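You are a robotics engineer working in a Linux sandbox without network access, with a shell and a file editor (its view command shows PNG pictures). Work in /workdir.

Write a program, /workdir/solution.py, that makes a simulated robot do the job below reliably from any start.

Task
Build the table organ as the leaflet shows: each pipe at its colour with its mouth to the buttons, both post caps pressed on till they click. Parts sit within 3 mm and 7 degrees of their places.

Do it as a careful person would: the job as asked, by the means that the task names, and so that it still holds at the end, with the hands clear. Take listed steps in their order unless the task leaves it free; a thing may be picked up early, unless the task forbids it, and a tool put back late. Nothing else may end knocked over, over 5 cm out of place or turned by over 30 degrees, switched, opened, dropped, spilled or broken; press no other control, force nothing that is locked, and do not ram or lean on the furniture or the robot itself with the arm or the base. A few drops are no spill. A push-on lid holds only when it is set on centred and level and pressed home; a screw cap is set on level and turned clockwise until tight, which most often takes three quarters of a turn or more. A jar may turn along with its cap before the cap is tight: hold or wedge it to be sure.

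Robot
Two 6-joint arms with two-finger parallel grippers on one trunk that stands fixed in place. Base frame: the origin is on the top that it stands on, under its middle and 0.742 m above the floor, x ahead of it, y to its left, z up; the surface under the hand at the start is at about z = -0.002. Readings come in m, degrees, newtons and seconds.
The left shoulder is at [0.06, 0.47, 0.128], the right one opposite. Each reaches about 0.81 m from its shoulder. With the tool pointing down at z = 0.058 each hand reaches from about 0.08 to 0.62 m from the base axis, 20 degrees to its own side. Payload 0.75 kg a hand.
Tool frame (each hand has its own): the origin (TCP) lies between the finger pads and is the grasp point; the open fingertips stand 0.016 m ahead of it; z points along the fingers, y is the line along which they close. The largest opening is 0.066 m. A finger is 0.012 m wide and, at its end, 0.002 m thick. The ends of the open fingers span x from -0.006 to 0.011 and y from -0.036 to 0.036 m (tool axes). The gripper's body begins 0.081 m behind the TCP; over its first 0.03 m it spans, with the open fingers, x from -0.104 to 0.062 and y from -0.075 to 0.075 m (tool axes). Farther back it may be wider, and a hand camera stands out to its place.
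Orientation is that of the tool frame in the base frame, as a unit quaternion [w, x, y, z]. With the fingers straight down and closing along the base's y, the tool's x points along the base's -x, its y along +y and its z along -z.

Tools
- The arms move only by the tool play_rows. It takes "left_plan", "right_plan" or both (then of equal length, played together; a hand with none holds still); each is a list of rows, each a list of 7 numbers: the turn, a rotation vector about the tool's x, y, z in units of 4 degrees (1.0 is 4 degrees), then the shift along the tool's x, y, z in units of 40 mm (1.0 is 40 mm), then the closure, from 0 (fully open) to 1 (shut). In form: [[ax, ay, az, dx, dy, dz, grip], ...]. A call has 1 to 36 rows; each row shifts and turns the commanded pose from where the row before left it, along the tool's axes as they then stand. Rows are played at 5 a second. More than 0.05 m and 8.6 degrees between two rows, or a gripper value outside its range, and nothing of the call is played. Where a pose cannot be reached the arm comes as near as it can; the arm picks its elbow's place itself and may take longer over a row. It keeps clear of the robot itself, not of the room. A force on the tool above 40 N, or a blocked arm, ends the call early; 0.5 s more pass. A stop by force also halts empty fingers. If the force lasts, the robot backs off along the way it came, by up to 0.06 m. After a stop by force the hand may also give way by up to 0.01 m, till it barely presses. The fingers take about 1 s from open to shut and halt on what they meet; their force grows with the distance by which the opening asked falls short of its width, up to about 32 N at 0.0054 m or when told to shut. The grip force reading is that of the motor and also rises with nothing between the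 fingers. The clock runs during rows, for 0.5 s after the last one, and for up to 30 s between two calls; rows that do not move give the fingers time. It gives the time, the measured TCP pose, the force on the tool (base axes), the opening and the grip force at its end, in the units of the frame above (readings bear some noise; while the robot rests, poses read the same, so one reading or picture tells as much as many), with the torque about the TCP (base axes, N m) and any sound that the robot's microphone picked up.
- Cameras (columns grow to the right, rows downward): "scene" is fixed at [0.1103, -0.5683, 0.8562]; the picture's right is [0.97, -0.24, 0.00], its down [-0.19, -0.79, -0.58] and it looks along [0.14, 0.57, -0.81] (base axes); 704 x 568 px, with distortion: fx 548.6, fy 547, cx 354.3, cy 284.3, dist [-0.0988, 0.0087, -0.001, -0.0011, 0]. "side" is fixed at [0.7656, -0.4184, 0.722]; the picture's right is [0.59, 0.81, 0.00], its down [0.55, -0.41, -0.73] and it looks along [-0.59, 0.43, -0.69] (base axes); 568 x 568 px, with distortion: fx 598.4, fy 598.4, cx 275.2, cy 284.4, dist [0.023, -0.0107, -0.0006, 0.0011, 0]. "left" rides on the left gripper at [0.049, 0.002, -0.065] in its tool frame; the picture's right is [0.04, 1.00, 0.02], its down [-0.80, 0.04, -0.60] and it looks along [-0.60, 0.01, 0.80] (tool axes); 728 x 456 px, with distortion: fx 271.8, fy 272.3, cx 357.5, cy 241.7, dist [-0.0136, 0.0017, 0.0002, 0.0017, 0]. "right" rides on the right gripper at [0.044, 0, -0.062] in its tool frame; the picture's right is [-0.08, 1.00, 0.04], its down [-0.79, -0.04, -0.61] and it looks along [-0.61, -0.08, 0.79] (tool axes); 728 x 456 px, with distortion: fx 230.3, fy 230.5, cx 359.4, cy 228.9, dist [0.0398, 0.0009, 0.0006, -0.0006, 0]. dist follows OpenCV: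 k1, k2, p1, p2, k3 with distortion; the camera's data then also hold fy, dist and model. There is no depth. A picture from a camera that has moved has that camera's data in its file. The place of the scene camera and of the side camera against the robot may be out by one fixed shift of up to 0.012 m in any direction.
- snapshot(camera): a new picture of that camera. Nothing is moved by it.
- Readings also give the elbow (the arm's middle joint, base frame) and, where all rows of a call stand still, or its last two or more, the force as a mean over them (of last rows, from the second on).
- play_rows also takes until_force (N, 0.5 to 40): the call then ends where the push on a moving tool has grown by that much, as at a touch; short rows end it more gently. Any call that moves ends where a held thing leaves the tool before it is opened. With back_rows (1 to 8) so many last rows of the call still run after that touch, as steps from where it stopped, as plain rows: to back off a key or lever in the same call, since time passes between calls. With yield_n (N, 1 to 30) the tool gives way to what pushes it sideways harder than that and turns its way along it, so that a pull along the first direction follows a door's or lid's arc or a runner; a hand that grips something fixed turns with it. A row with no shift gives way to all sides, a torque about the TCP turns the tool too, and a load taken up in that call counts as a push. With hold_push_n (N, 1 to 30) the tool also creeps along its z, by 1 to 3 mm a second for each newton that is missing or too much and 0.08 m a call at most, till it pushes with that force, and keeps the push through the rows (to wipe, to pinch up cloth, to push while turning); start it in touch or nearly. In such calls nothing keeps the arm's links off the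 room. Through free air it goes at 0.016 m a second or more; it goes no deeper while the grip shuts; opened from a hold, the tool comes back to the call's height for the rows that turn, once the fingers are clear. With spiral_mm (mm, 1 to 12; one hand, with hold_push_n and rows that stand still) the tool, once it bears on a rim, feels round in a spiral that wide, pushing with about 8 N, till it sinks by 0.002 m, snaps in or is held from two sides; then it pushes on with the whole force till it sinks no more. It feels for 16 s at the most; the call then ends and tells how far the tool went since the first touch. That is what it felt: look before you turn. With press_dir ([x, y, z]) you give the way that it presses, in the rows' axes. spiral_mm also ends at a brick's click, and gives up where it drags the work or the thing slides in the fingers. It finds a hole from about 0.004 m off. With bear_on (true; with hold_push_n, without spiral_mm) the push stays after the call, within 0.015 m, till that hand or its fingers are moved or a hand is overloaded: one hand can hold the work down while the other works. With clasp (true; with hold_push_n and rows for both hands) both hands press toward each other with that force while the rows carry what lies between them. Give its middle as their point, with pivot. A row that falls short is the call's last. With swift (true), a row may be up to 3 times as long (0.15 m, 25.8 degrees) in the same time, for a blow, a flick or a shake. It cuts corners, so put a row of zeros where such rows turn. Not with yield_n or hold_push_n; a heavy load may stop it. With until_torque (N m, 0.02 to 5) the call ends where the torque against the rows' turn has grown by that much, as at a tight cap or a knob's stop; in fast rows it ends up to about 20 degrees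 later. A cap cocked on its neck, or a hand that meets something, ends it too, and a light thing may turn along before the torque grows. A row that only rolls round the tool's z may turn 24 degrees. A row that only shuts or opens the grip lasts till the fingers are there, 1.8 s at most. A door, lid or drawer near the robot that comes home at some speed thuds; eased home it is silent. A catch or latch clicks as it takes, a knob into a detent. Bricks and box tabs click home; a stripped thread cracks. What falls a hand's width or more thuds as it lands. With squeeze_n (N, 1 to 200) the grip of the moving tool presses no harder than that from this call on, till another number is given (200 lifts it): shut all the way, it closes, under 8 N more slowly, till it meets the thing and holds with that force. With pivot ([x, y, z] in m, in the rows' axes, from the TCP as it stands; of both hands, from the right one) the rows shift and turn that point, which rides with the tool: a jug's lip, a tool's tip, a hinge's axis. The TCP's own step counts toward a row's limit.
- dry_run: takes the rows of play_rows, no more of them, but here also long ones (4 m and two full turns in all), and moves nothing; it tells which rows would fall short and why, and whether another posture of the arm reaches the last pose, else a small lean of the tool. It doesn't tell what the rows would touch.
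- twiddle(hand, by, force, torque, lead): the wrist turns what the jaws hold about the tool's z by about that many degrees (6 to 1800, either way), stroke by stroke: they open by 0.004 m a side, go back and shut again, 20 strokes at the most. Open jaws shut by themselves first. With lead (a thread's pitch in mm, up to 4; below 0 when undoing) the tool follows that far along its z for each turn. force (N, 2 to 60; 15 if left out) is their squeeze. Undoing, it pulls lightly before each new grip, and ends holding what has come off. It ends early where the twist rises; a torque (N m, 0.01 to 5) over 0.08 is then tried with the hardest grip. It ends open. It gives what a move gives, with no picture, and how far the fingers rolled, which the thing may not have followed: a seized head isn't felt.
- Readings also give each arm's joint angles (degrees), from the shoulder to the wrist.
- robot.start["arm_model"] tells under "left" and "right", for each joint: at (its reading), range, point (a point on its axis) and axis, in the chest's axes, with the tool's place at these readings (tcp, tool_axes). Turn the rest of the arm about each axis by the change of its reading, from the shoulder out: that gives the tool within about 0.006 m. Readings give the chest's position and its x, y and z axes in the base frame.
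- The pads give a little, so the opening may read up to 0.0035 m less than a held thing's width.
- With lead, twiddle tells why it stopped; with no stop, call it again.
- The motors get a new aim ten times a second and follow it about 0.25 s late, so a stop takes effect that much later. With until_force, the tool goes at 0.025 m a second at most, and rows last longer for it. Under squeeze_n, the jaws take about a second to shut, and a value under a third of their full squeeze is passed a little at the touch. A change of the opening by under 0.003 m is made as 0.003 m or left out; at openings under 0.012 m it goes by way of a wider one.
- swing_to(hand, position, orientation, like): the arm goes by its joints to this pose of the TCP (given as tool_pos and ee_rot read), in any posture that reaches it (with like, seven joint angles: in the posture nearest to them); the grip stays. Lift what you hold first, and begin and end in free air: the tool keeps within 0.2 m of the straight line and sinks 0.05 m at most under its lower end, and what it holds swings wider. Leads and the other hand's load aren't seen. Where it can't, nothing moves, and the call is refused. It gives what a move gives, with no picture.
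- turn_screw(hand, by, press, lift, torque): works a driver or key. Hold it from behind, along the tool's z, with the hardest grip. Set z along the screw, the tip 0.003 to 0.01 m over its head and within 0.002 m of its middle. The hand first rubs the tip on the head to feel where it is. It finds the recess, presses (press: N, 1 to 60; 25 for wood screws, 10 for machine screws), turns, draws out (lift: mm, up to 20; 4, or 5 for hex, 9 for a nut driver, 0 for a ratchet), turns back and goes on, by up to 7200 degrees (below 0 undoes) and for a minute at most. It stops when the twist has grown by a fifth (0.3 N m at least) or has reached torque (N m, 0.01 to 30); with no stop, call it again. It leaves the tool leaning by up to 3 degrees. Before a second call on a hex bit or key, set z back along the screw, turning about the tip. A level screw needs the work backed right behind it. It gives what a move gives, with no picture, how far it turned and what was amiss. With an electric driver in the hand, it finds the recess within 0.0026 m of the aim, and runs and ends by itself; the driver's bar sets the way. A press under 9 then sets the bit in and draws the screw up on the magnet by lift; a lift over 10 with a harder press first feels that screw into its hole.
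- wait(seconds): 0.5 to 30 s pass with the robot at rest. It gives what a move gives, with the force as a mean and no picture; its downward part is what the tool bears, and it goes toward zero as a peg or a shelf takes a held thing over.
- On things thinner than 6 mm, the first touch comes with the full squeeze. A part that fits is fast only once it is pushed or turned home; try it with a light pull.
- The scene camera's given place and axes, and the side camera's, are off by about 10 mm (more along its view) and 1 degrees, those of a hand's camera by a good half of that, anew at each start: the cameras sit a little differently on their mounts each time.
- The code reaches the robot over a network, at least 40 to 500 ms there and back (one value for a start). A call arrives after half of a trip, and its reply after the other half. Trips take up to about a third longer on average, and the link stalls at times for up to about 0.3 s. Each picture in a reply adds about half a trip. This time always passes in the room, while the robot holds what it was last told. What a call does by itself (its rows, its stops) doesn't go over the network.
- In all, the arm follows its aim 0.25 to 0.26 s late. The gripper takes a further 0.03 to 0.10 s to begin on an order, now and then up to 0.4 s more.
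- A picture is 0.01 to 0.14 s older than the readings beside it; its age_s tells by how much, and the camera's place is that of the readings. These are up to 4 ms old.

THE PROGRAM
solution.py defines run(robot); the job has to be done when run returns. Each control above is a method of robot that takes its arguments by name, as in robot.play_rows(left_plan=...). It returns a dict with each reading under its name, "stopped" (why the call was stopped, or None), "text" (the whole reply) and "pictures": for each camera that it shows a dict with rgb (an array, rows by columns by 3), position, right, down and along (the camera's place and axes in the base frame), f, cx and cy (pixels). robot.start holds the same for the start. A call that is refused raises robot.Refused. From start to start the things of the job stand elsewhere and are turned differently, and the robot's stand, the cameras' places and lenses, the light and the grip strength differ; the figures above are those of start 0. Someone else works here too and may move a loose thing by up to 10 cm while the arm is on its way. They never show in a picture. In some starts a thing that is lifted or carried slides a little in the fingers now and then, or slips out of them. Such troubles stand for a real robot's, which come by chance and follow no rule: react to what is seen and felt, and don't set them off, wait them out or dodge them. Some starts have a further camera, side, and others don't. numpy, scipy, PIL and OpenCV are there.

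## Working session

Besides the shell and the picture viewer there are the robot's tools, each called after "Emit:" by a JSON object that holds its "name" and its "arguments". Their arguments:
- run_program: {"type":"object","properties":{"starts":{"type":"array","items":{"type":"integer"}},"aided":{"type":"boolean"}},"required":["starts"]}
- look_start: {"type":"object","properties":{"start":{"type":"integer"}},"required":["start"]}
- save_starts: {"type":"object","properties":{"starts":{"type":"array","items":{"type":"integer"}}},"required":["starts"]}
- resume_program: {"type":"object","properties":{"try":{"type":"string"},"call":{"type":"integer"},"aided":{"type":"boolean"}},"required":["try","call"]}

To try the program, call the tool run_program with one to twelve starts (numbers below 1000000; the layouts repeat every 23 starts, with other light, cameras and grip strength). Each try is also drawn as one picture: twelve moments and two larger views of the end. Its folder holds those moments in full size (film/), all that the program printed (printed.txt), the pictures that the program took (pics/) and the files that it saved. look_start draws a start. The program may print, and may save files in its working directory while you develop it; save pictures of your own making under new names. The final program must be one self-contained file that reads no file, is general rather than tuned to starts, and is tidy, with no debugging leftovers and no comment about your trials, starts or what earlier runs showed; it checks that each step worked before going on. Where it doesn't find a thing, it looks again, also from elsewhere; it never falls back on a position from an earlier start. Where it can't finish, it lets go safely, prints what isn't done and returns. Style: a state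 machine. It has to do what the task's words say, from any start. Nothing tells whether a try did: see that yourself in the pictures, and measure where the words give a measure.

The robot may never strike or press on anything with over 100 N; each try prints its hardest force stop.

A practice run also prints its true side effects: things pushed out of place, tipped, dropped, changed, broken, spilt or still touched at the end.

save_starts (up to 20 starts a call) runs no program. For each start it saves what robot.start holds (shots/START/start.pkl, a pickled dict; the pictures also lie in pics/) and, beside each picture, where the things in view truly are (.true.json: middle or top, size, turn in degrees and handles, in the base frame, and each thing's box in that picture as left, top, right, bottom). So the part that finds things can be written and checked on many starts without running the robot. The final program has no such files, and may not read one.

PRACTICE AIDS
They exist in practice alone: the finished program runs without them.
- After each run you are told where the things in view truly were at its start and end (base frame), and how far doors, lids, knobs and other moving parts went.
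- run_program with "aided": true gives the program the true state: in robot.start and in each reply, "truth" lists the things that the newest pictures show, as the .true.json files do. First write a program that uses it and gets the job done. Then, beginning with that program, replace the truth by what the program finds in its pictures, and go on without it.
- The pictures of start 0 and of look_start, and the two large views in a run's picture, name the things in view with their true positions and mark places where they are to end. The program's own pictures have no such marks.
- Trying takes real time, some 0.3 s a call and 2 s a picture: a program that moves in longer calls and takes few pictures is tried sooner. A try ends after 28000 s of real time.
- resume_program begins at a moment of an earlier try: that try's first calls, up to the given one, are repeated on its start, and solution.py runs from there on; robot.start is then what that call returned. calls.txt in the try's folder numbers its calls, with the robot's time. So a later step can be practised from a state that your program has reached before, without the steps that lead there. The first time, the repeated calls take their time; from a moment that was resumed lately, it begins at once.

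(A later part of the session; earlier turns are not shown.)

```bash
cd /workdir; cat src/80_hands.py src/90_job.py
```

```text
# ---------------------------------------------------------------- handling parts

class Hands(Crew):
    """The crew's ways of finding, measuring and taking parts."""

    # Where to look on the arm's side: a place in the chest's frame, azimuth, elevation and distance.
    STATIONS = [((-160, 0, -30), 90, 75, 260), ((34, 290, 50), 220, 45, 230), ((34, 290, 50), 140, 45, 230),
                ((-20, 340, -10), 120, 80, 290), ((-180, 310, -35), 90, 85, 270),
                ((-110, 190, -25), 180, 70, 220), ((-90, 440, -25), 200, 75, 240), ((40, 440, -30), 100, 65, 240),
                ((40, 200, 0), 270, 80, 270), ((-30, 70, 0), 170, 65, 230), ((-290, 170, -40), 30, 75, 260)]
    FRONT_STATIONS = [((-25, 50, 45), 205, 35, 190), ((-25, 50, 45), 150, 35, 190)]

    def scan(self, arm, station, swing=0):
        """Takes a picture from a station; the list is empty if it cannot be reached."""
        (x, y, z), azimuth, elevation, distance = station
        depth, rise = (25, (-45, 20, 90)) if z > 0 else (70, (2,))
        points = [self.scene.at(x + dx, arm.sign * y + dy, z + dz)
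                  for dx in (-depth, 0, depth) for dy in (-110, -55, 0, 55, 110) for dz in rise]
        azimuth = turn_of(self.scene.chest)[2] + arm.sign * (azimuth + swing) * DEG
        choices = [(abs(change) / 15 + back / 50, heading(azimuth, (elevation + change) * DEG), distance + back)
                   for change in (0, -12, 12, -24) for back in (0, 50)]
        return self.look(arm, points, choices, without=self.scene.parts)

    def free_arm(self, point):
        """The nearer one of the arms that carry nothing."""
        return min((arm for arm in self.arms if not arm.load), key=lambda arm: norm(arm.shoulder - point))

    def peer(self, part, points, distance):
        """Takes a picture of these points from some way above."""
        choices = [(self.rng.uniform(0, 1.5) + back / 40, heading(azimuth * DEG, elevation * DEG), distance + back)
                   for azimuth in range(0, 360, 45) for elevation in (45, 62, 80) for back in (0, 50, 110)]
        return self.look(self.free_arm(np.mean(points, 0)), points, choices, without=[part], avoid=part.solids)

    def spot(self, part, views, upright, ruled_out=()):
        """Tries to make out a part in these views."""
        part.place = detect(self.scene, part, views, upright, ruled_out, self.rng)
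        if part.place is not None and part.kind == "pipe":
            part.votes[:] = 0
            screens = Obstacles(self.scene.solids([part]))
            for view in nearest_views(views, carry(part.pose, part.shape.skin), screens, 6):
                self.sight(part, view, pose(carry(part.pose, part.badge)), leeway(3, 2))
            part.heed_votes()
        return part.place is not None

    def tour(self, part, near):
        """Pictures from more and more places, the nearest to a point first."""
        ground = np.r_[near[:2], self.scene.ground(near) + 15]
        for _ in range(2):
            yield self.peer(part, ground + skin(box((-60, 60), (-60, 60), (0, 1)), 40), 230)
        stations = sorted(itertools.product(self.arms, self.STATIONS), key=lambda entry: norm(
            (self.scene.at(*np.multiply(entry[1][0], (1, entry[0].sign, 1))) - near)[:2]))
        for swing, (arm, station) in itertools.product((0, 100), stations):
            yield self.scan(arm, station, swing)

    def search(self, part, near):
        """Looks about until the part is found and a close look bears that out."""
        views, ruled_out = [], []
        for fresh in self.tour(part, near):
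            views += fresh
            for upright in (True, False)[part.kind == "cap":] if fresh and len(views) > 1 else ():
                if self.spot(part, views[-12:], upright, ruled_out[-4:]):
                    if self.still_there(part):
                        return
                    ruled_out.append(carry(part.pose, part.badge))
                    part.place = None
        raise Setback(f"the {part.name} was not found")

    def still_there(self, part):
        points = carry(part.pose, part.shape.skin)
        return any(self.confirm(part, view) for _ in range(2) for view in self.peer(part, points, 130 if part.round else 190))

    def sight(self, part, view, pivot, spreads, motion=np.eye(4)):
        screens = Obstacles(self.scene.solids([part]))
        fit = sight(part.shape, motion @ part.pose, pivot, spreads, view, screens, self.rng)
        if part.kind == "pipe" and fit.support > 0.45:
            note_mouth(self.scene, part, fit.pose, view, screens)
        return fit

    def confirm(self, part, view):
        """Takes a loose part's pose anew from a close view; tells whether it is still there."""
        screens = Obstacles(self.scene.solids([part]))
        frame, support = best_fit(part, [part.pose] * 4, [view], screens, self.rng)
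        if part.kind == "cap" or part.round and support < 0.7:
            frame, support = best_fit(part, [frame, *tumbled_poses(self.scene, part, view)], [view], screens, self.rng)
        if support > part.sure:
            part.pose = aligned(part.pose, frame) if part.round else frame
        return support > part.sure

    def follow_board(self, views):
        """Takes from these views how far the kit's board has slid on the table."""
        chest, slides = self.scene.wind_chest, []
        for view in views:
            fit = self.sight(chest, view, chest.pose, leeway((3.5, 3.5, 1.5), (0.3, 0.3, 0.7)))
            if fit.support > 0.5 and fit.count > 100:
                slides.append(fit.change * fit.spreads * (1, 1, 0, 0, 0, 1))
        if slides:
            self.scene.shift(chest.pose @ twist(0.8 * np.mean(slides, 0)) @ inverse(chest.pose))

    def seek_mouth(self, part, enough):
        """Looks at a pipe's faces until one leads by so many votes; tells whether it is another than was thought."""
        for face in np.argsort(-part.votes) if part.kind == "pipe" else ():
            if np.diff(np.sort(part.votes))[-1] > enough:
                break
            points, facing = mouth_points(self.scene, part.pose, face)
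            ways = [heading(azimuth * DEG, elevation * DEG)
                    for azimuth in range(0, 360, 20) for elevation in (15, 35, 55)]
            choices = [(3 * (1 - way @ facing) + distance / 80, way, distance)
                       for way in ways if way @ facing > 0.4 for distance in (130, 170, 220)]
            points = over_rim(self.scene, points + 2 * facing)
            for view in self.look(self.free_arm(points[0]), points, choices):
                self.sight(part, view, pose(part.middle), leeway(3, 2))
        return part.heed_votes()

    def holds(self, arm, part):
        return arm.grip == 1 and -5 < arm.opening - part.shape.width < 4

    def measure(self, part, view, landmark=None):
        """Takes a part's place from a view, if need be against a landmark in it, and returns the fit's support."""
        pivot, motion = part.holder @ pose(part.hinge), np.eye(4)
        depth = np.r_[0.006 * carry(inverse(pivot), view.eye), 0, 0, 0]
        covariance = np.outer(depth, depth) + np.diag(leeway(0.08, 0.1) ** 2)
        if landmark:
            ground = self.sight(landmark, view, pivot, leeway(2.5, 0.5))
            if ground.support < 0.4:
                return 0.0
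            motion, covariance = ground.motion, covariance + ground.covariance
        fit = self.sight(part, view, pivot, part.play, motion)
        if fit.support < 0.55 and view.arm is part.carrier:
            back = motion @ part.holder @ part.first_place @ inverse(part.pose)
            wider = self.sight(part, view, pivot, part.play * (2.5, 1, 2.5, 1.5, 3, 1.5), back)
            if wider.support > max(fit.support + 0.1, 0.5):
                fit, part.pose = wider, inverse(motion) @ wider.pose
                part.loosen()
        if fit.support < 0.4 + min(0.03 * fit.change @ fit.change, 0.16) or fit.count < 15:
            return 0.0
        part.take_clue(view.arm, inverse(motion) @ fit.pose, covariance + fit.covariance)
        return fit.support

    def view_in_hand(self, part, landmark=None):
        """Measures anew how a part lies in the fingers, since it may have slid."""
        if not self.holds(part.carrier, part):
            raise Setback(f"the {part.name} has left the fingers")
        part.loosen()
        return self.measure(part, self.snap(part.carrier), landmark)

    def gauge(self, part, seat):
        """Measures a carried part against its seat with both cameras."""
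        seen = self.view_in_hand(part, seat.landmark)
        if not self.measure(part, self.snap(self.scene.other(part.carrier)), seat.landmark) and not seen:
            raise Setback(f"the {part.name} could not be made out at its seat")

    def watch(self, arm, seat, part, avoid=()):
        """Brings a camera to where it sees the part enter, across the way in which it is least known."""
        around = skin(column(part.shape.width / 2, (2, 14)), 20)
        offsets = self.scene.scale * POST_Y * np.array([Y, -Y]) if part.kind == "rack" else [0]
        points = carry(seat.frame, np.vstack([around + seat.lead + seat.entry * Z + offset for offset in offsets]))
        doubt, front = unit(part.doubt(seat.lead)), -seat.frame[:3, 0] * (part.kind == "pipe")
        choices = [(4 * (heading(azimuth) @ doubt) ** 2 - heading(azimuth) @ front + elevation / 40 + distance / 50
                    + self.rng.uniform(0, seat.steps / 10), heading(azimuth, elevation * DEG), distance)
                   for azimuth in np.arange(0, 360, 20) * DEG for elevation in (15, 28, 42, 56)
                   for distance in (120, 150, 190, 240)]
        return self.look(arm, points, choices, [*avoid, *part.solids], [part])

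    def verify(self, seat, part, views):
        """Tells whether a part that is let go sits in its seat; looks closer where these views deny it."""
        for arm in (None, *self.arms):
            views = self.watch(arm, seat, part) if arm else views
            part.loosen()
            supports = [self.measure(part, view, seat.landmark) for view in views]
            if max(supports, default=0) > part.sure and seat.takes(part):
                part.pose = seat.frame
                return not self.seek_mouth(part, 0.6)
        return False

    def approach(self, grasp, part):
        """Brings the open fingers up to a part and takes a picture there."""
        arm = grasp.arm
        arm.set_fingers(part.opening)
        self.go(arm, arm.posture(grasp.way_in(part.pose)[0]))
        return self.snap(arm)

    def take(self, grasp, part):
        """Goes the last of the way, in two stretches of which the second makes up for the first, and grips."""
        arm = grasp.arm
        for tool in grasp.way_in(part.pose)[1:]:
            arm.line(tool, 8)
        arm.set_fingers(0)
        if not self.holds(arm, part):
            raise Setback(f"the fingers missed the {part.name}")
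        part.pass_to(arm)
        part.place, part.slack = pose(-carry(part.place, carry(grasp.tool, PAD)) * Y) @ part.place, SLACKS[0]

    def withdraw(self, arm, part, opening):
        """Opens the fingers and draws them back from a part."""
        standoff = Grasp(arm, part, inverse(part.pose) @ arm.tool).standoff
        arm.set_fingers(opening)
        arm.line(arm.tool @ pose(-standoff * Z))
# ---------------------------------------------------------------- the job, as a state machine

class Builder(Hands):
    """Each state does one step, checks it, and returns the state that follows."""

    PATIENCE = 60  # steps after which a seat is put off, and after as many again given up
    MOST_SETBACKS = 150

    def __init__(self, robot):
        super().__init__(robot)
        self.seats, self.seat, self.part = [], None, None
        self.goal = self.taker = self.last_seen = None
        self.setbacks = self.fumbles = self.reviews = 0

    def work(self):
        state = self.calibrate
        while state:
            try:
                state = state()
            except (Setback, ValueError, cv2.error) as setback:
                print("Setback:", setback)
                self.setbacks += 1
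                state = self.recover if self.setbacks < (self.MOST_SETBACKS + 10 if self.seats else 4) else self.finish

    def calibrate(self):
        scene = self.scene
        for arm in self.arms:
            self.park(scene.other(arm))
            if not self.find_chest(arm):
                raise Setback("the wind chest was not found")
            self.study_chest(arm, 5, (220, 270))
            self.study_chest(arm, 6, (140, 190))
        scene.furnish()
        self.seats, self.last_seen = kit_seats(scene, self.calibration.order), scene.at(0, 0, 0)
        return self.survey

    def survey(self):
        """Looks over the work place for all the parts."""
        scene, views = self.scene, []
        for stations, arms in ((self.STATIONS[:5], self.arms[::-1]), (self.STATIONS[5:], self.arms)):
            if all(part.place is not None for part in scene.parts):
                break
            for arm in arms:
                self.park(scene.other(arm))
                views += [view for station in stations for view in self.scan(arm, station)]
            for kinds, upright in ((("rack", "pipe", "button"), True), (("pipe", "cap"), False)):
                for part in scene.parts:
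                    if part.place is None and part.kind in kinds:
                        self.spot(part, views, upright)
        scene.surveyed = True
        return self.choose

    def choose(self):
        """Takes the next seat that is not done and the part for it."""
        seats = self.seats if self.seats[0].part else self.seats[:1]
        waiting = [seat for seat in seats
                   if not seat.done and seat.steps < 2 * self.PATIENCE and self.setbacks < self.MOST_SETBACKS]
        seat = min(waiting, key=lambda seat: seat.steps // self.PATIENCE, default=None)
        if self.part and self.part.carrier:
            return self.plan if seat is self.seat and self.fumbles < 3 else self.put_aside
        if not seat:
            return self.review
        loose = [part for part in self.scene.parts if not part.seat and seat.suits(part)]
        self.seat, self.part = seat, seat.part or min(loose, key=seat.remoteness)
        self.last_seen = seat.store if self.part.hinge is None else self.last_seen
        seat.steps += 1
        return self.press_home if seat.part else self.find if self.part.place is None else self.pick

    def find(self):
        self.seat.steps += 6
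        self.search(self.part, self.last_seen)
        return self.choose

    def lose(self, part):
        self.last_seen = part.middle
        part.pass_to(None)
        part.place = None

    def pick(self):
        part = self.part
        self.seek_mouth(part, 0.35)
        if part.round:
            part.pose = levelled(part.pose, self.scene.chest)
        for part.slack in SLACKS:
            with suppress(NoWay):
                grasp, before = Planner(self.scene, part, self.seat).chain()[0][0], part.pose
                break
        else:
            raise NoWay(f"the {part.name} cannot be taken where it is")
        if not self.confirm(part, self.approach(grasp, part)):
            raise Setback(f"the {part.name} was not seen in its place")
        change = twist_of(inverse(before @ grasp.tool) @ part.pose @ grasp.tool)
        if norm(change[:3]) > 12 or norm(change[3:]) > 15 * DEG:
            return self.choose
        lift = max(self.scene.lift(part), 35)
        self.take(grasp, part)
        self.fumbles = 0
        grasp.arm.line(pose(lift * Z) @ grasp.arm.tool)
        return self.plan

    def plan(self):
        """Decides from how the part lies in the fingers whether it can be set or needs another grasp."""
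        part = self.part
        self.seat.steps += 1
        self.view_in_hand(part)
        part.heed_votes()
        planner = Planner(self.scene, part, self.seat)
        (held, _), *onward = planner.chain()
        if not onward:
            self.goal = planner.setting(held)[1]
            return self.present
        self.taker, change = onward[0]
        self.goal = change(held, self.taker)[1]
        return self.hand_over if change == planner.meeting else self.lay_down

    def tool_for(self, height):
        """The tool pose that brings the part this high over its goal."""
        return pose(height * Z) @ self.goal @ inverse(self.part.place)

    def hand_over(self):
        part, giver = self.part, self.part.carrier
        self.go(giver, giver.posture(self.tool_for(0)))
        self.view_in_hand(part)
        fit = self.sight(part, self.approach(self.taker, part), part.pose @ self.taker.tool, leeway(3, 1.5))
        if fit.support > 0.4:
            part.pose = fit.pose
        self.take(self.taker, part)
        self.withdraw(giver, part, part.opening)
        return self.choose

    def put_aside(self):
        self.goal = Planner(self.scene, self.part, self.seat).leaving()
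        return self.lay_down

    def lay_down(self):
        part, arm = self.part, self.part.carrier
        self.go(arm, arm.posture(self.tool_for(35)))
        arm.line(self.tool_for(9), 8)
        arm.line(self.tool_for(-2), 4, free=False)
        part.pass_to(None)
        part.pose = self.goal
        self.withdraw(arm, part, part.opening)
        return self.choose

    def present(self):
        """Holds the part over its seat and brings the other hand's camera to watch."""
        part, seat, arm = self.part, self.seat, self.part.carrier
        self.go(arm, arm.posture(self.tool_for(seat.clear)))
        tools = [self.tool_for(0) @ pose(-30 * Z), self.tool_for(0), self.tool_for(seat.entry)]
        avoid = [solid for tool in tools for solid in arm.solids(arm.posture(tool), part.opening)]
        self.view_in_hand(part, seat.landmark)
        if self.seek_mouth(part, 1.0):
            return self.choose
        for view in self.watch(self.scene.other(arm), seat, part, avoid):
            self.measure(part, view, seat.landmark)
        return self.lower

    def lower(self):
        """Lines the part up and feels it into its seat; where it stops short, it is set straight."""
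        part, seat, arm = self.part, self.seat, self.part.carrier
        planned = self.tool_for(0)
        for _ in range(4):
            seat.steps += 1
            if norm(twist_of(inverse(planned) @ self.tool_for(0)) / leeway(14, 12)) > 1:
                raise Setback(f"the {part.name} has shifted in the fingers")
            if seat.height(part) > seat.entry - 4 or part.kind != "pipe":
                arm.line(self.tool_for(seat.entry + 11), 6)
                self.gauge(part, seat)
                heights = seat.entry + np.array([6, 2.5, -3])
            else:
                heights = seat.height(part) + np.array([6, 2, -3])
            for height in heights:
                arm.line(self.tool_for(height), 2, free=height > seat.entry)
            clicked = arm.feel()
            seat.home = clicked or part.kind != "cap"
            self.gauge(part, seat)
            if clicked or seat.takes(part):
                return self.release
        raise Setback(f"the {part.name} did not go in")

    def release(self):
        part, seat, arm = self.part, self.seat, self.part.carrier
        part.pass_to(None)
        self.withdraw(arm, part, part.ajar)
        views = [self.snap(each) for each in self.arms]
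        self.follow_board(views)
        if not self.verify(seat, part, views):
            raise Setback(f"the {part.name} does not sit in its place")
        part.seat, seat.part = seat, part
        return self.choose

    def press_home(self):
        """Presses a cap down with the shut fingertips till it clicks."""
        seat = self.seat
        seat.steps += 10
        touch = Planner(self.scene, seat.part, seat).pressing(self.rng)
        fit = self.sight(seat.landmark, self.approach(touch, seat.part), seat.frame, leeway(2.5, 0.5))
        above, near, on_top = touch.way_in(fit.motion @ seat.frame)
        touch.arm.set_fingers(0)
        touch.arm.line(near, 8)
        touch.arm.line(pose(-Z) @ on_top, 3, free=False)
        seat.home = touch.arm.press(34)
        touch.arm.line(above)
        if not seat.home:
            raise Setback(f"the {seat.name} did not click")
        return self.choose

    def recover(self):
        """Frees the hands after a setback and makes sure where the part is."""
        self.link.call("wait", seconds=1.0)
        part = self.part
        if not part:
            return self.survey if self.seats else self.calibrate
        self.seat.steps += 2
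        self.fumbles += 1
        if part.carrier and not self.holds(part.carrier, part):
            self.lose(part)
        for arm in self.arms:
            with suppress(NoWay):
                if arm.load and self.scene.lift(part):
                    arm.line(pose(self.scene.lift(part) * Z) @ arm.tool, 6)
                elif not arm.load and arm.grip > 0:
                    arm.set_fingers(part.opening)
                    arm.line(arm.tool @ pose(-25 * Z))
        self.follow_board([self.snap(arm) for arm in self.arms])
        if part.place is not None and not (part.carrier or part.seat or self.still_there(part)):
            self.lose(part)
        return self.find if part.place is None and self.seat.steps < self.PATIENCE else self.choose

    def review(self):
        """Looks whether pipes and buttons still sit in their places."""
        self.reviews += 1
        for arm in self.arms if self.reviews < 3 else ():
            self.park(self.scene.other(arm))
            views = [view for station in self.FRONT_STATIONS for view in self.scan(arm, station)]
            for seat in self.seats[3:]:
                if seat.part and self.free_arm(seat.frame[:3, 3]) is arm:
                    part = seat.part
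                    part.votes = part.votes.clip(-6, 0.5)
                    if not self.verify(seat, part, views):
                        self.seat, self.part, seat.part, part.seat = seat, part, None, None
                        raise Setback(f"the {part.name} does not sit as it should")
        return self.finish

    def finish(self):
        for arm in self.arms:
            with suppress(Setback):
                self.park(arm)
        undone = [seat.name for seat in self.seats if not seat.done] if self.seats else ["all"]
        print("Not done: " + ", ".join(undone) if undone else "The organ is built.")


def run(robot):
    Builder(robot).work()
```

```bash
cd /workdir; cat dev/ed.py; cat build.py; cat dev/res.py | head -60; ls dev
```

```text
def sub(f,a,b,n=1):
    import glob
    f=glob.glob('/workdir/src/'+f+'*')[0] if f[0].isdigit() else f
    s=open(f).read(); assert s.count(a)>=1,(f,a); assert n!=1 or s.count(a)==1,(f,a,s.count(a)); open(f,'w').write(s.replace(a,b))
def put(f,name,text):
    """replace the def/class of this name by text"""
    import glob,re
    f=glob.glob('/workdir/src/'+f+'*')[0] if f[0].isdigit() else f
    L=open(f).read().split('\n'); hits=[i for i,l in enumerate(L) if re.match(r'\s*(def|class) '+name+r'\b',l)]; assert len(hits)==1,(name,hits)
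    i=hits[0]; ind=len(L[i])-len(L[i].lstrip()); j=i+1
    while j<len(L) and (not L[j].strip() or len(L[j])-len(L[j].lstrip())>ind): j+=1
    while not L[j-1].strip(): j-=1
    if not text:
        while L[i-1].strip().startswith('@'): i-=1
        while j<len(L)-1 and not L[j].strip(): j+=1
    open(f,'w').write('\n'.join(L[:i]+(text.strip('\n').split('\n') if text else [])+L[j:]))
#!/usr/bin/env python3
# usage: build.py [dev files...]  -> solution.py
import sys,glob
src=''.join(open(f).read().rstrip('\n')+'\n\n\n' for f in sorted(glob.glob('/workdir/src/*.py')))
open('/workdir/lib.py','w').write(src.rstrip('\n')+'\n')
for a in sys.argv[1:]:
    src+=(a if '=' in a else open(f'/workdir/dev/{a}.py').read())+'\n\n'
open('/workdir/solution.py','w').write(src.rstrip('\n')+'\n')
compile(src,'solution.py','exec'); print(src.count('\n'),'lines')
# res.py run [call] -> lists states or prints RESUME arg
from vf import *
import base64,zlib
S=loadall(f'/workdir/runs/{sys.argv[1]}/states.pkl')
if len(sys.argv)<3: print(' '.join(f"{s['n']}:{s['state']}" for s in S if s['state']!='choose'))
else:
    d=[s for s in S if s['n']==int(sys.argv[2])][-1]; print("RESUME='%s'"%base64.b64encode(zlib.compress(pickle.dumps(d))).decode())
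cat.py
cf.py
d1.py
d2.py
d3.py
d4.py
d5.py
drift.py
drop.py
ed.py
ins.py
lin.py
mock.py
off.py
rec.py
res.py
shift.py
sup.py
sv.py
tools.py
tr.py
trace.py
vf.py
```

```bash
cd /workdir; cat dev/trace.py dev/drop.py dev/off.py dev/rec.py; cat sb
```

```text
def wrap(cls,name,after=None,before=None):
    f=getattr(cls,name)
    def g(*a,**k):
        b=before(*a,**k) if before else None
        try: r=f(*a,**k)
        except Setback as e:
            if not hasattr(e,'seen'): e.seen=1; log('SETBACK',name,e)
            raise
        if after: after(r,b,*a,**k)
        return r
    g.__name__=name; setattr(cls,name,g)
def tw(f): t=twist_of(f); return np.r_[t[:3],t[3:]/DEG]
def gd(g):
    z=g.tool[:3,2]; return '%s(h%.0f p%.0f a%.0f)'%(g.arm.side[0],carry(g.tool,PAD)[2],np.arccos(np.clip(-z[2],-1,1))/DEG*(1 if g.tool[2,0]<=0 else -1),np.arctan2(-g.tool[0,1],g.tool[1,1])/DEG)
FITS=open('fits.pkl','wb'); STATES=open('states.pkl','wb')
def keep(tag,part,view,frame,support,scene): pickle.dump((tag,part.name,view.p,frame,support,np.float32(scene.solids([part]))),FITS); FITS.flush()
def snapstate(b):
    sc=b.scene; ix=lambda L,o:None if o is None else L.index(o)
    return dict(n=Rec.n,pics=Rec.pics,chest=sc.chest,scale=sc.scale,surveyed=sc.surveyed,order=b.calibration.order,
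      arms=[{k:(v if k!='palette' else {n:[np.median(s,0)] for n,s in v.items()}) if k!='lags' else v[-40:] for k,v in a.__dict__.items() if k not in('link','load','camera_skin')} for a in b.arms],
      parts=[(p.place,ix(b.arms,p.carrier),p.seat and p.seat.name,p.votes) for p in sc.parts],seat=b.seat and b.seat.name,last=b.last_seen,part=ix(sc.parts,b.part),goal=b.goal,homes={x.name:x.home for x in b.seats})
def restore(b,d):
    sc=b.scene; sc.chest,sc.scale,sc.surveyed,b.calibration.order=d['chest'],d['scale'],d['surveyed'],d['order']; b.calibration.count=lambda arm:12
    for a,e in zip(b.arms,d['arms']): a.__dict__.update(e)
    sc.furnish(); b.seats=kit_seats(sc,d['order']); b.last_seen=sc.at(0,0,0)
    for p,(pl,c,s,v) in zip(sc.parts,d['parts']):
        p.place,p.votes=pl,v
        if c is not None: p.carrier=b.arms[c]; p.pass_to(p.carrier); b.part=p
        if s is not None: p.seat=next(x for x in b.seats if x.name==s) if isinstance(s,str) else b.seats[s]; p.seat.part=p
    b.seat=next((x for x in b.seats if x.name==d['seat']),None) if 'seat' in d else next(x for x in b.seats if not x.part)
    for x in b.seats: x.home=d.get('homes',{}).get(x.name,True if x.part else x.home)
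    if d.get('last') is not None: b.last_seen=d['last']
def enter(name):
    def f(b):
        if b.seats: pickle.dump(dict(snapstate(b),state=name),STATES); STATES.flush()
        if name!='choose': log('STATE',name,b.seat and b.seat.name,'cpu %.0f'%time.process_time())
    return f
for n in ('calibrate','survey','choose','find','pick','plan','hand_over','put_aside','lay_down','present','lower','press_home','release','recover','finish','review'):
    if hasattr(Builder,n): wrap(Builder,n,before=enter(n))
def loc(s,f): return carry(inverse(s.scene.chest),f[:3,3])/s.scene.scale
wrap(Crew,'snap',lambda r,b,*a:setattr(r,'p',Rec.pics))
wrap(Crew,'study_chest',lambda r,b,s,arm,*a:log('cal',arm.side,s.calibration.count(arm),np.vstack(s.calibration.misses()).std(),s.scene.chest[:3,3],s.scene.scale*100,arm.offsets/DEG,arm.mount_error[:3]))
wrap(Planner,'chain',lambda r,b,s:log('chain',*[(c.__name__+' ' if c else '')+gd(g) for g,c in r]))
wrap(Hands,'spot',lambda r,b,s,p,v,u,*a:log('spot',p.name,u,*((loc(s,p.pose).round(),p.pose[:3,2],p.votes if p.kind=='pipe' else '') if r else ('NO',))))
def _sight(r,b,s,p,v,*a): keep('sight',p,v,r.pose,r.support,s.scene); log('  sight',p.name,v.arm.side[0],v.p,r.support,r.count,r.change*r.spreads/leeway(1,1))
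wrap(Hands,'sight',_sight)
def _conf(r,b,s,p,v): keep('confirm',p,v,p.pose,r,s.scene); log('confirm',r,p.middle-b[0],turn_of(p.pose@inverse(b[1]))/DEG,loc(s,p.pose))
wrap(Hands,'confirm',_conf,lambda s,p,v:(p.middle,p.pose))
def rel(seat,f):
    e=inverse(seat.frame)@f; return np.r_[carry(e,seat.lead)-seat.lead-seat.entry*Z,e[:2,2]/DEG,(np.arctan2(e[1,0]-e[0,1],e[0,0]+e[1,1])/DEG+90)%180-90]
def _meas(r,b,s,p,v,lm=None):
    seat=p.seat or s.seat
    if lm and r: log('measure','own' if v.arm is p.carrier else v.arm.side[0],rel(seat,p.pose),'d',(rel(seat,p.holder@p.clues[v.arm][0])-rel(seat,p.pose))[:3],'doubt',norm(p.doubt(seat.lead)))
    elif not r: log('measure',v.arm.side,'FAILED')
wrap(Hands,'measure',_meas)
wrap(Arm,'line',lambda r,b,s,goal,*a,**k:log('  line',s.side[0],'%.0f'%norm((goal-b)[:3,3]),'err(tool)',tw(inverse(goal)@s.tool)),lambda s,*a,**k:s.tool)
wrap(Hands,'seek_mouth',lambda r,b,s,p,e:p.kind=='pipe' and log('mouth',r,b,p.votes),lambda s,p,e:p.votes.copy())
wrap(Scene,'shift',lambda r,b,s,m:log('board',tw(inverse(b)@s.chest)),lambda s,m:s.chest)
wrap(Arm,'feel',lambda r,b,s:log('feel moved',(s.tool-b)[:3,3],r),lambda s:s.tool)
FORCES=[]
wrap(Arm,'play',lambda r,b,s,c:FORCES.append(s.link.state[s.side+'_force']))
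wrap(Arm,'press',lambda r,b,s,f:log('press',r,len(FORCES),max(FORCES,key=lambda f:f[2]),'moved',(s.tool-b)[:3,3]),lambda s,*a:FORCES.clear() or s.tool)
wrap(Arm,'travel',lambda r,b,s,c:log('  travel',s.side[0],len(c),(c[-1]/DEG).round(),'err',(s.tool-s.forward(c[-1]))[:3,3]))
wrap(Arm,'set_fingers',lambda r,b,s,o:o==0 and log('grip',s.side[0],s.opening))
def main(robot):
    b=Builder(robot)
    if 'RESUME' in globals():
        import base64,zlib
        restore(b,pickle.loads(zlib.decompress(base64.b64decode(RESUME)))); b.calibrate=b.choose
    if 'ORDER' in globals():
        ch=b.choose
        def choose(): b.seats.sort(key=lambda s:ORDER.index(s.kind[0]) if s.kind[0] in ORDER else 9); [setattr(s,'steps',999) for s in b.seats if s.kind[0] not in ORDER or s.name in globals().get('SKIP','')]; return ch()
        b.choose=choose
        if 'RESUME' in globals(): b.calibrate=choose
    if 'PAT' in globals(): Builder.PATIENCE=PAT
    b.work()
# practice only: lets go of carried parts at random moments to exercise the recovery states
_main=main
def main(robot):
    rng=np.random.default_rng(int(abs(robot.start['left_tool_pos'][0])*1e4)+globals().get('SEED',0))
    span_={'rack':35,'cap':70,'pipe':420,'button':300}
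    due={k:sorted(rng.integers(2,span_[k]*globals().get('SPAN',1),DROPS.count(k[0]))) for k in span_}; count=dict.fromkeys(span_,0); arms={}
    init=Arm.__init__
    def init2(s,link,side): init(s,link,side); arms[side]=s
    Arm.__init__=init2
    call=Link.call
    def call2(s,control,**k):
        if control=='play_rows' and len(k)==1:
            (key,rows),=k.items(); arm=arms[key[:-5]]; p=arm.load
            if p and rows[0][6]==1 and np.abs(np.array(rows)[:,:6]).max()>0:
                n=due[p.kind][0]-count[p.kind] if due[p.kind] else 99; count[p.kind]+=len(rows)
                if n<len(rows):
                    due[p.kind].pop(0); g=1-(p.shape.width+4)/66
                    call(s,control,**{key:rows[:max(n,1)]})
                    log('DROP',p.name,'at',carry(inverse(B[0].scene.chest),p.middle)/B[0].scene.scale,p.pose[:3,2])
                    call(s,control,**{key:[[0]*6+[g]]*3}); call(s,control,**{key:[[0]*6+[1]]*2})
                    return 'the held thing left the tool'
        return call(s,control,**k)
    Link.call=call2
    B=[]; wrap(Builder,'work',before=B.append)
    _main(robot)
from vf import *
def trace_ns():
    ns=dict(lib.__dict__); s=open('/workdir/dev/trace.py').read()
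    exec(s[s.index('def tw'):s.index('FITS=')]+s[s.index('def restore'):s.index('def enter')],ns); return ns
NS=trace_ns(); gd=NS['gd']; tw=NS['tw']
def at(run,n):
    """Builder as it was at call n (a state's start)"""
    S=loadall(f'/workdir/runs/{run}/states.pkl'); d=[s for s in S if s['n']<=n][-1]; R=Replay(run); b=Builder(R); NS['restore'](b,d)
    b.link.state=next(r for _,_,r in R.L[:n+1][::-1] if isinstance(r,dict) and 'left_tool_pos' in r); b.d=d
    if d.get('part') is not None: b.part=b.scene.parts[d['part']]; b.goal=d['goal']
    else: b.choose()
    return b
def loc(b,p): return (carry(inverse(b.scene.chest),p)/b.scene.scale).round()
import pickle, traceback, time, sys
LOG=[]
def log(*a):
    s=' '.join(np.array2string(x,precision=2,suppress_small=True,max_line_width=250) if isinstance(x,np.ndarray) else ('%.2f'%x if isinstance(x,(float,np.floating)) else str(x)) for x in a)
    s='%4d %6.1f p%-3d %s'%(Rec.n,Rec.t,Rec.pics,s)
    with open('log.txt','a') as f: f.write(s+'\n')
class Rec:
    n=0; t=0.0; pics=0; truth=None
    def __init__(s,robot):
        s.robot=robot; s.start=robot.start; s.Refused=robot.Refused; s.f=None if type(robot).__name__ in ('Replay','Mock') else open('calls.pkl','wb'); s.dump(('start',{},robot.start)); Rec.truth=robot.start.get('truth')
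    def dump(s,e):
        if s.f is None: return
        r=e[2]
        if isinstance(r,dict) and r.get('pictures'):
            r=dict(r); r['pictures']={k:dict(p,rgb=None,png=cv2.imencode('.png',np.asarray(p['rgb']))[1].tobytes()) for k,p in r['pictures'].items()}
        pickle.dump((e[0],e[1],r),s.f); s.f.flush()
    def __getattr__(s,name):
        def call(**k):
            Rec.n+=1
            if Rec.t>globals().get('TMAX',1e9): raise RuntimeError('time up')
            try: r=getattr(s.robot,name)(**k)
            except s.Refused as e:
                s.dump((name,k,str(e))); log('REFUSED',name,e); raise
            s.dump((name,k,r)); Rec.t=r.get('time_s') or Rec.t; Rec.pics+=name=='snapshot'; Rec.truth=r.get('truth') or Rec.truth
            if r.get('stopped'): log('STOPPED',name,r['stopped'])
            extra=[l for l in r['text'].split('\n') if not l.startswith(('left','right','chest','time_s'))]
            if extra and name!='snapshot': log('TEXT',name,' | '.join(extra)[:300])
            return r
        return call
def run(robot):
    t=time.process_time()
    try: main(Rec(robot))
    except Exception: log(traceback.format_exc()); print(traceback.format_exc()[-300:])
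    log('cpu',time.process_time()-t)
#!/bin/bash
# sb run... : setbacks only
for r in "$@"; do echo "== $r $(tail -1 runs/$r/log.txt | awk '{print $1,$2,$4,$5}') $(tail -1 runs/$r/printed.txt)"; grep -E "SETBACK|DROP|Error" runs/$r/log.txt | awk '{$2="";$3="";print}' | cut -c1-120; grep STOPPED runs/$r/log.txt | grep -v "it sank" | awk '{$2="";$3="";print}' | cut -c1-160; done
```

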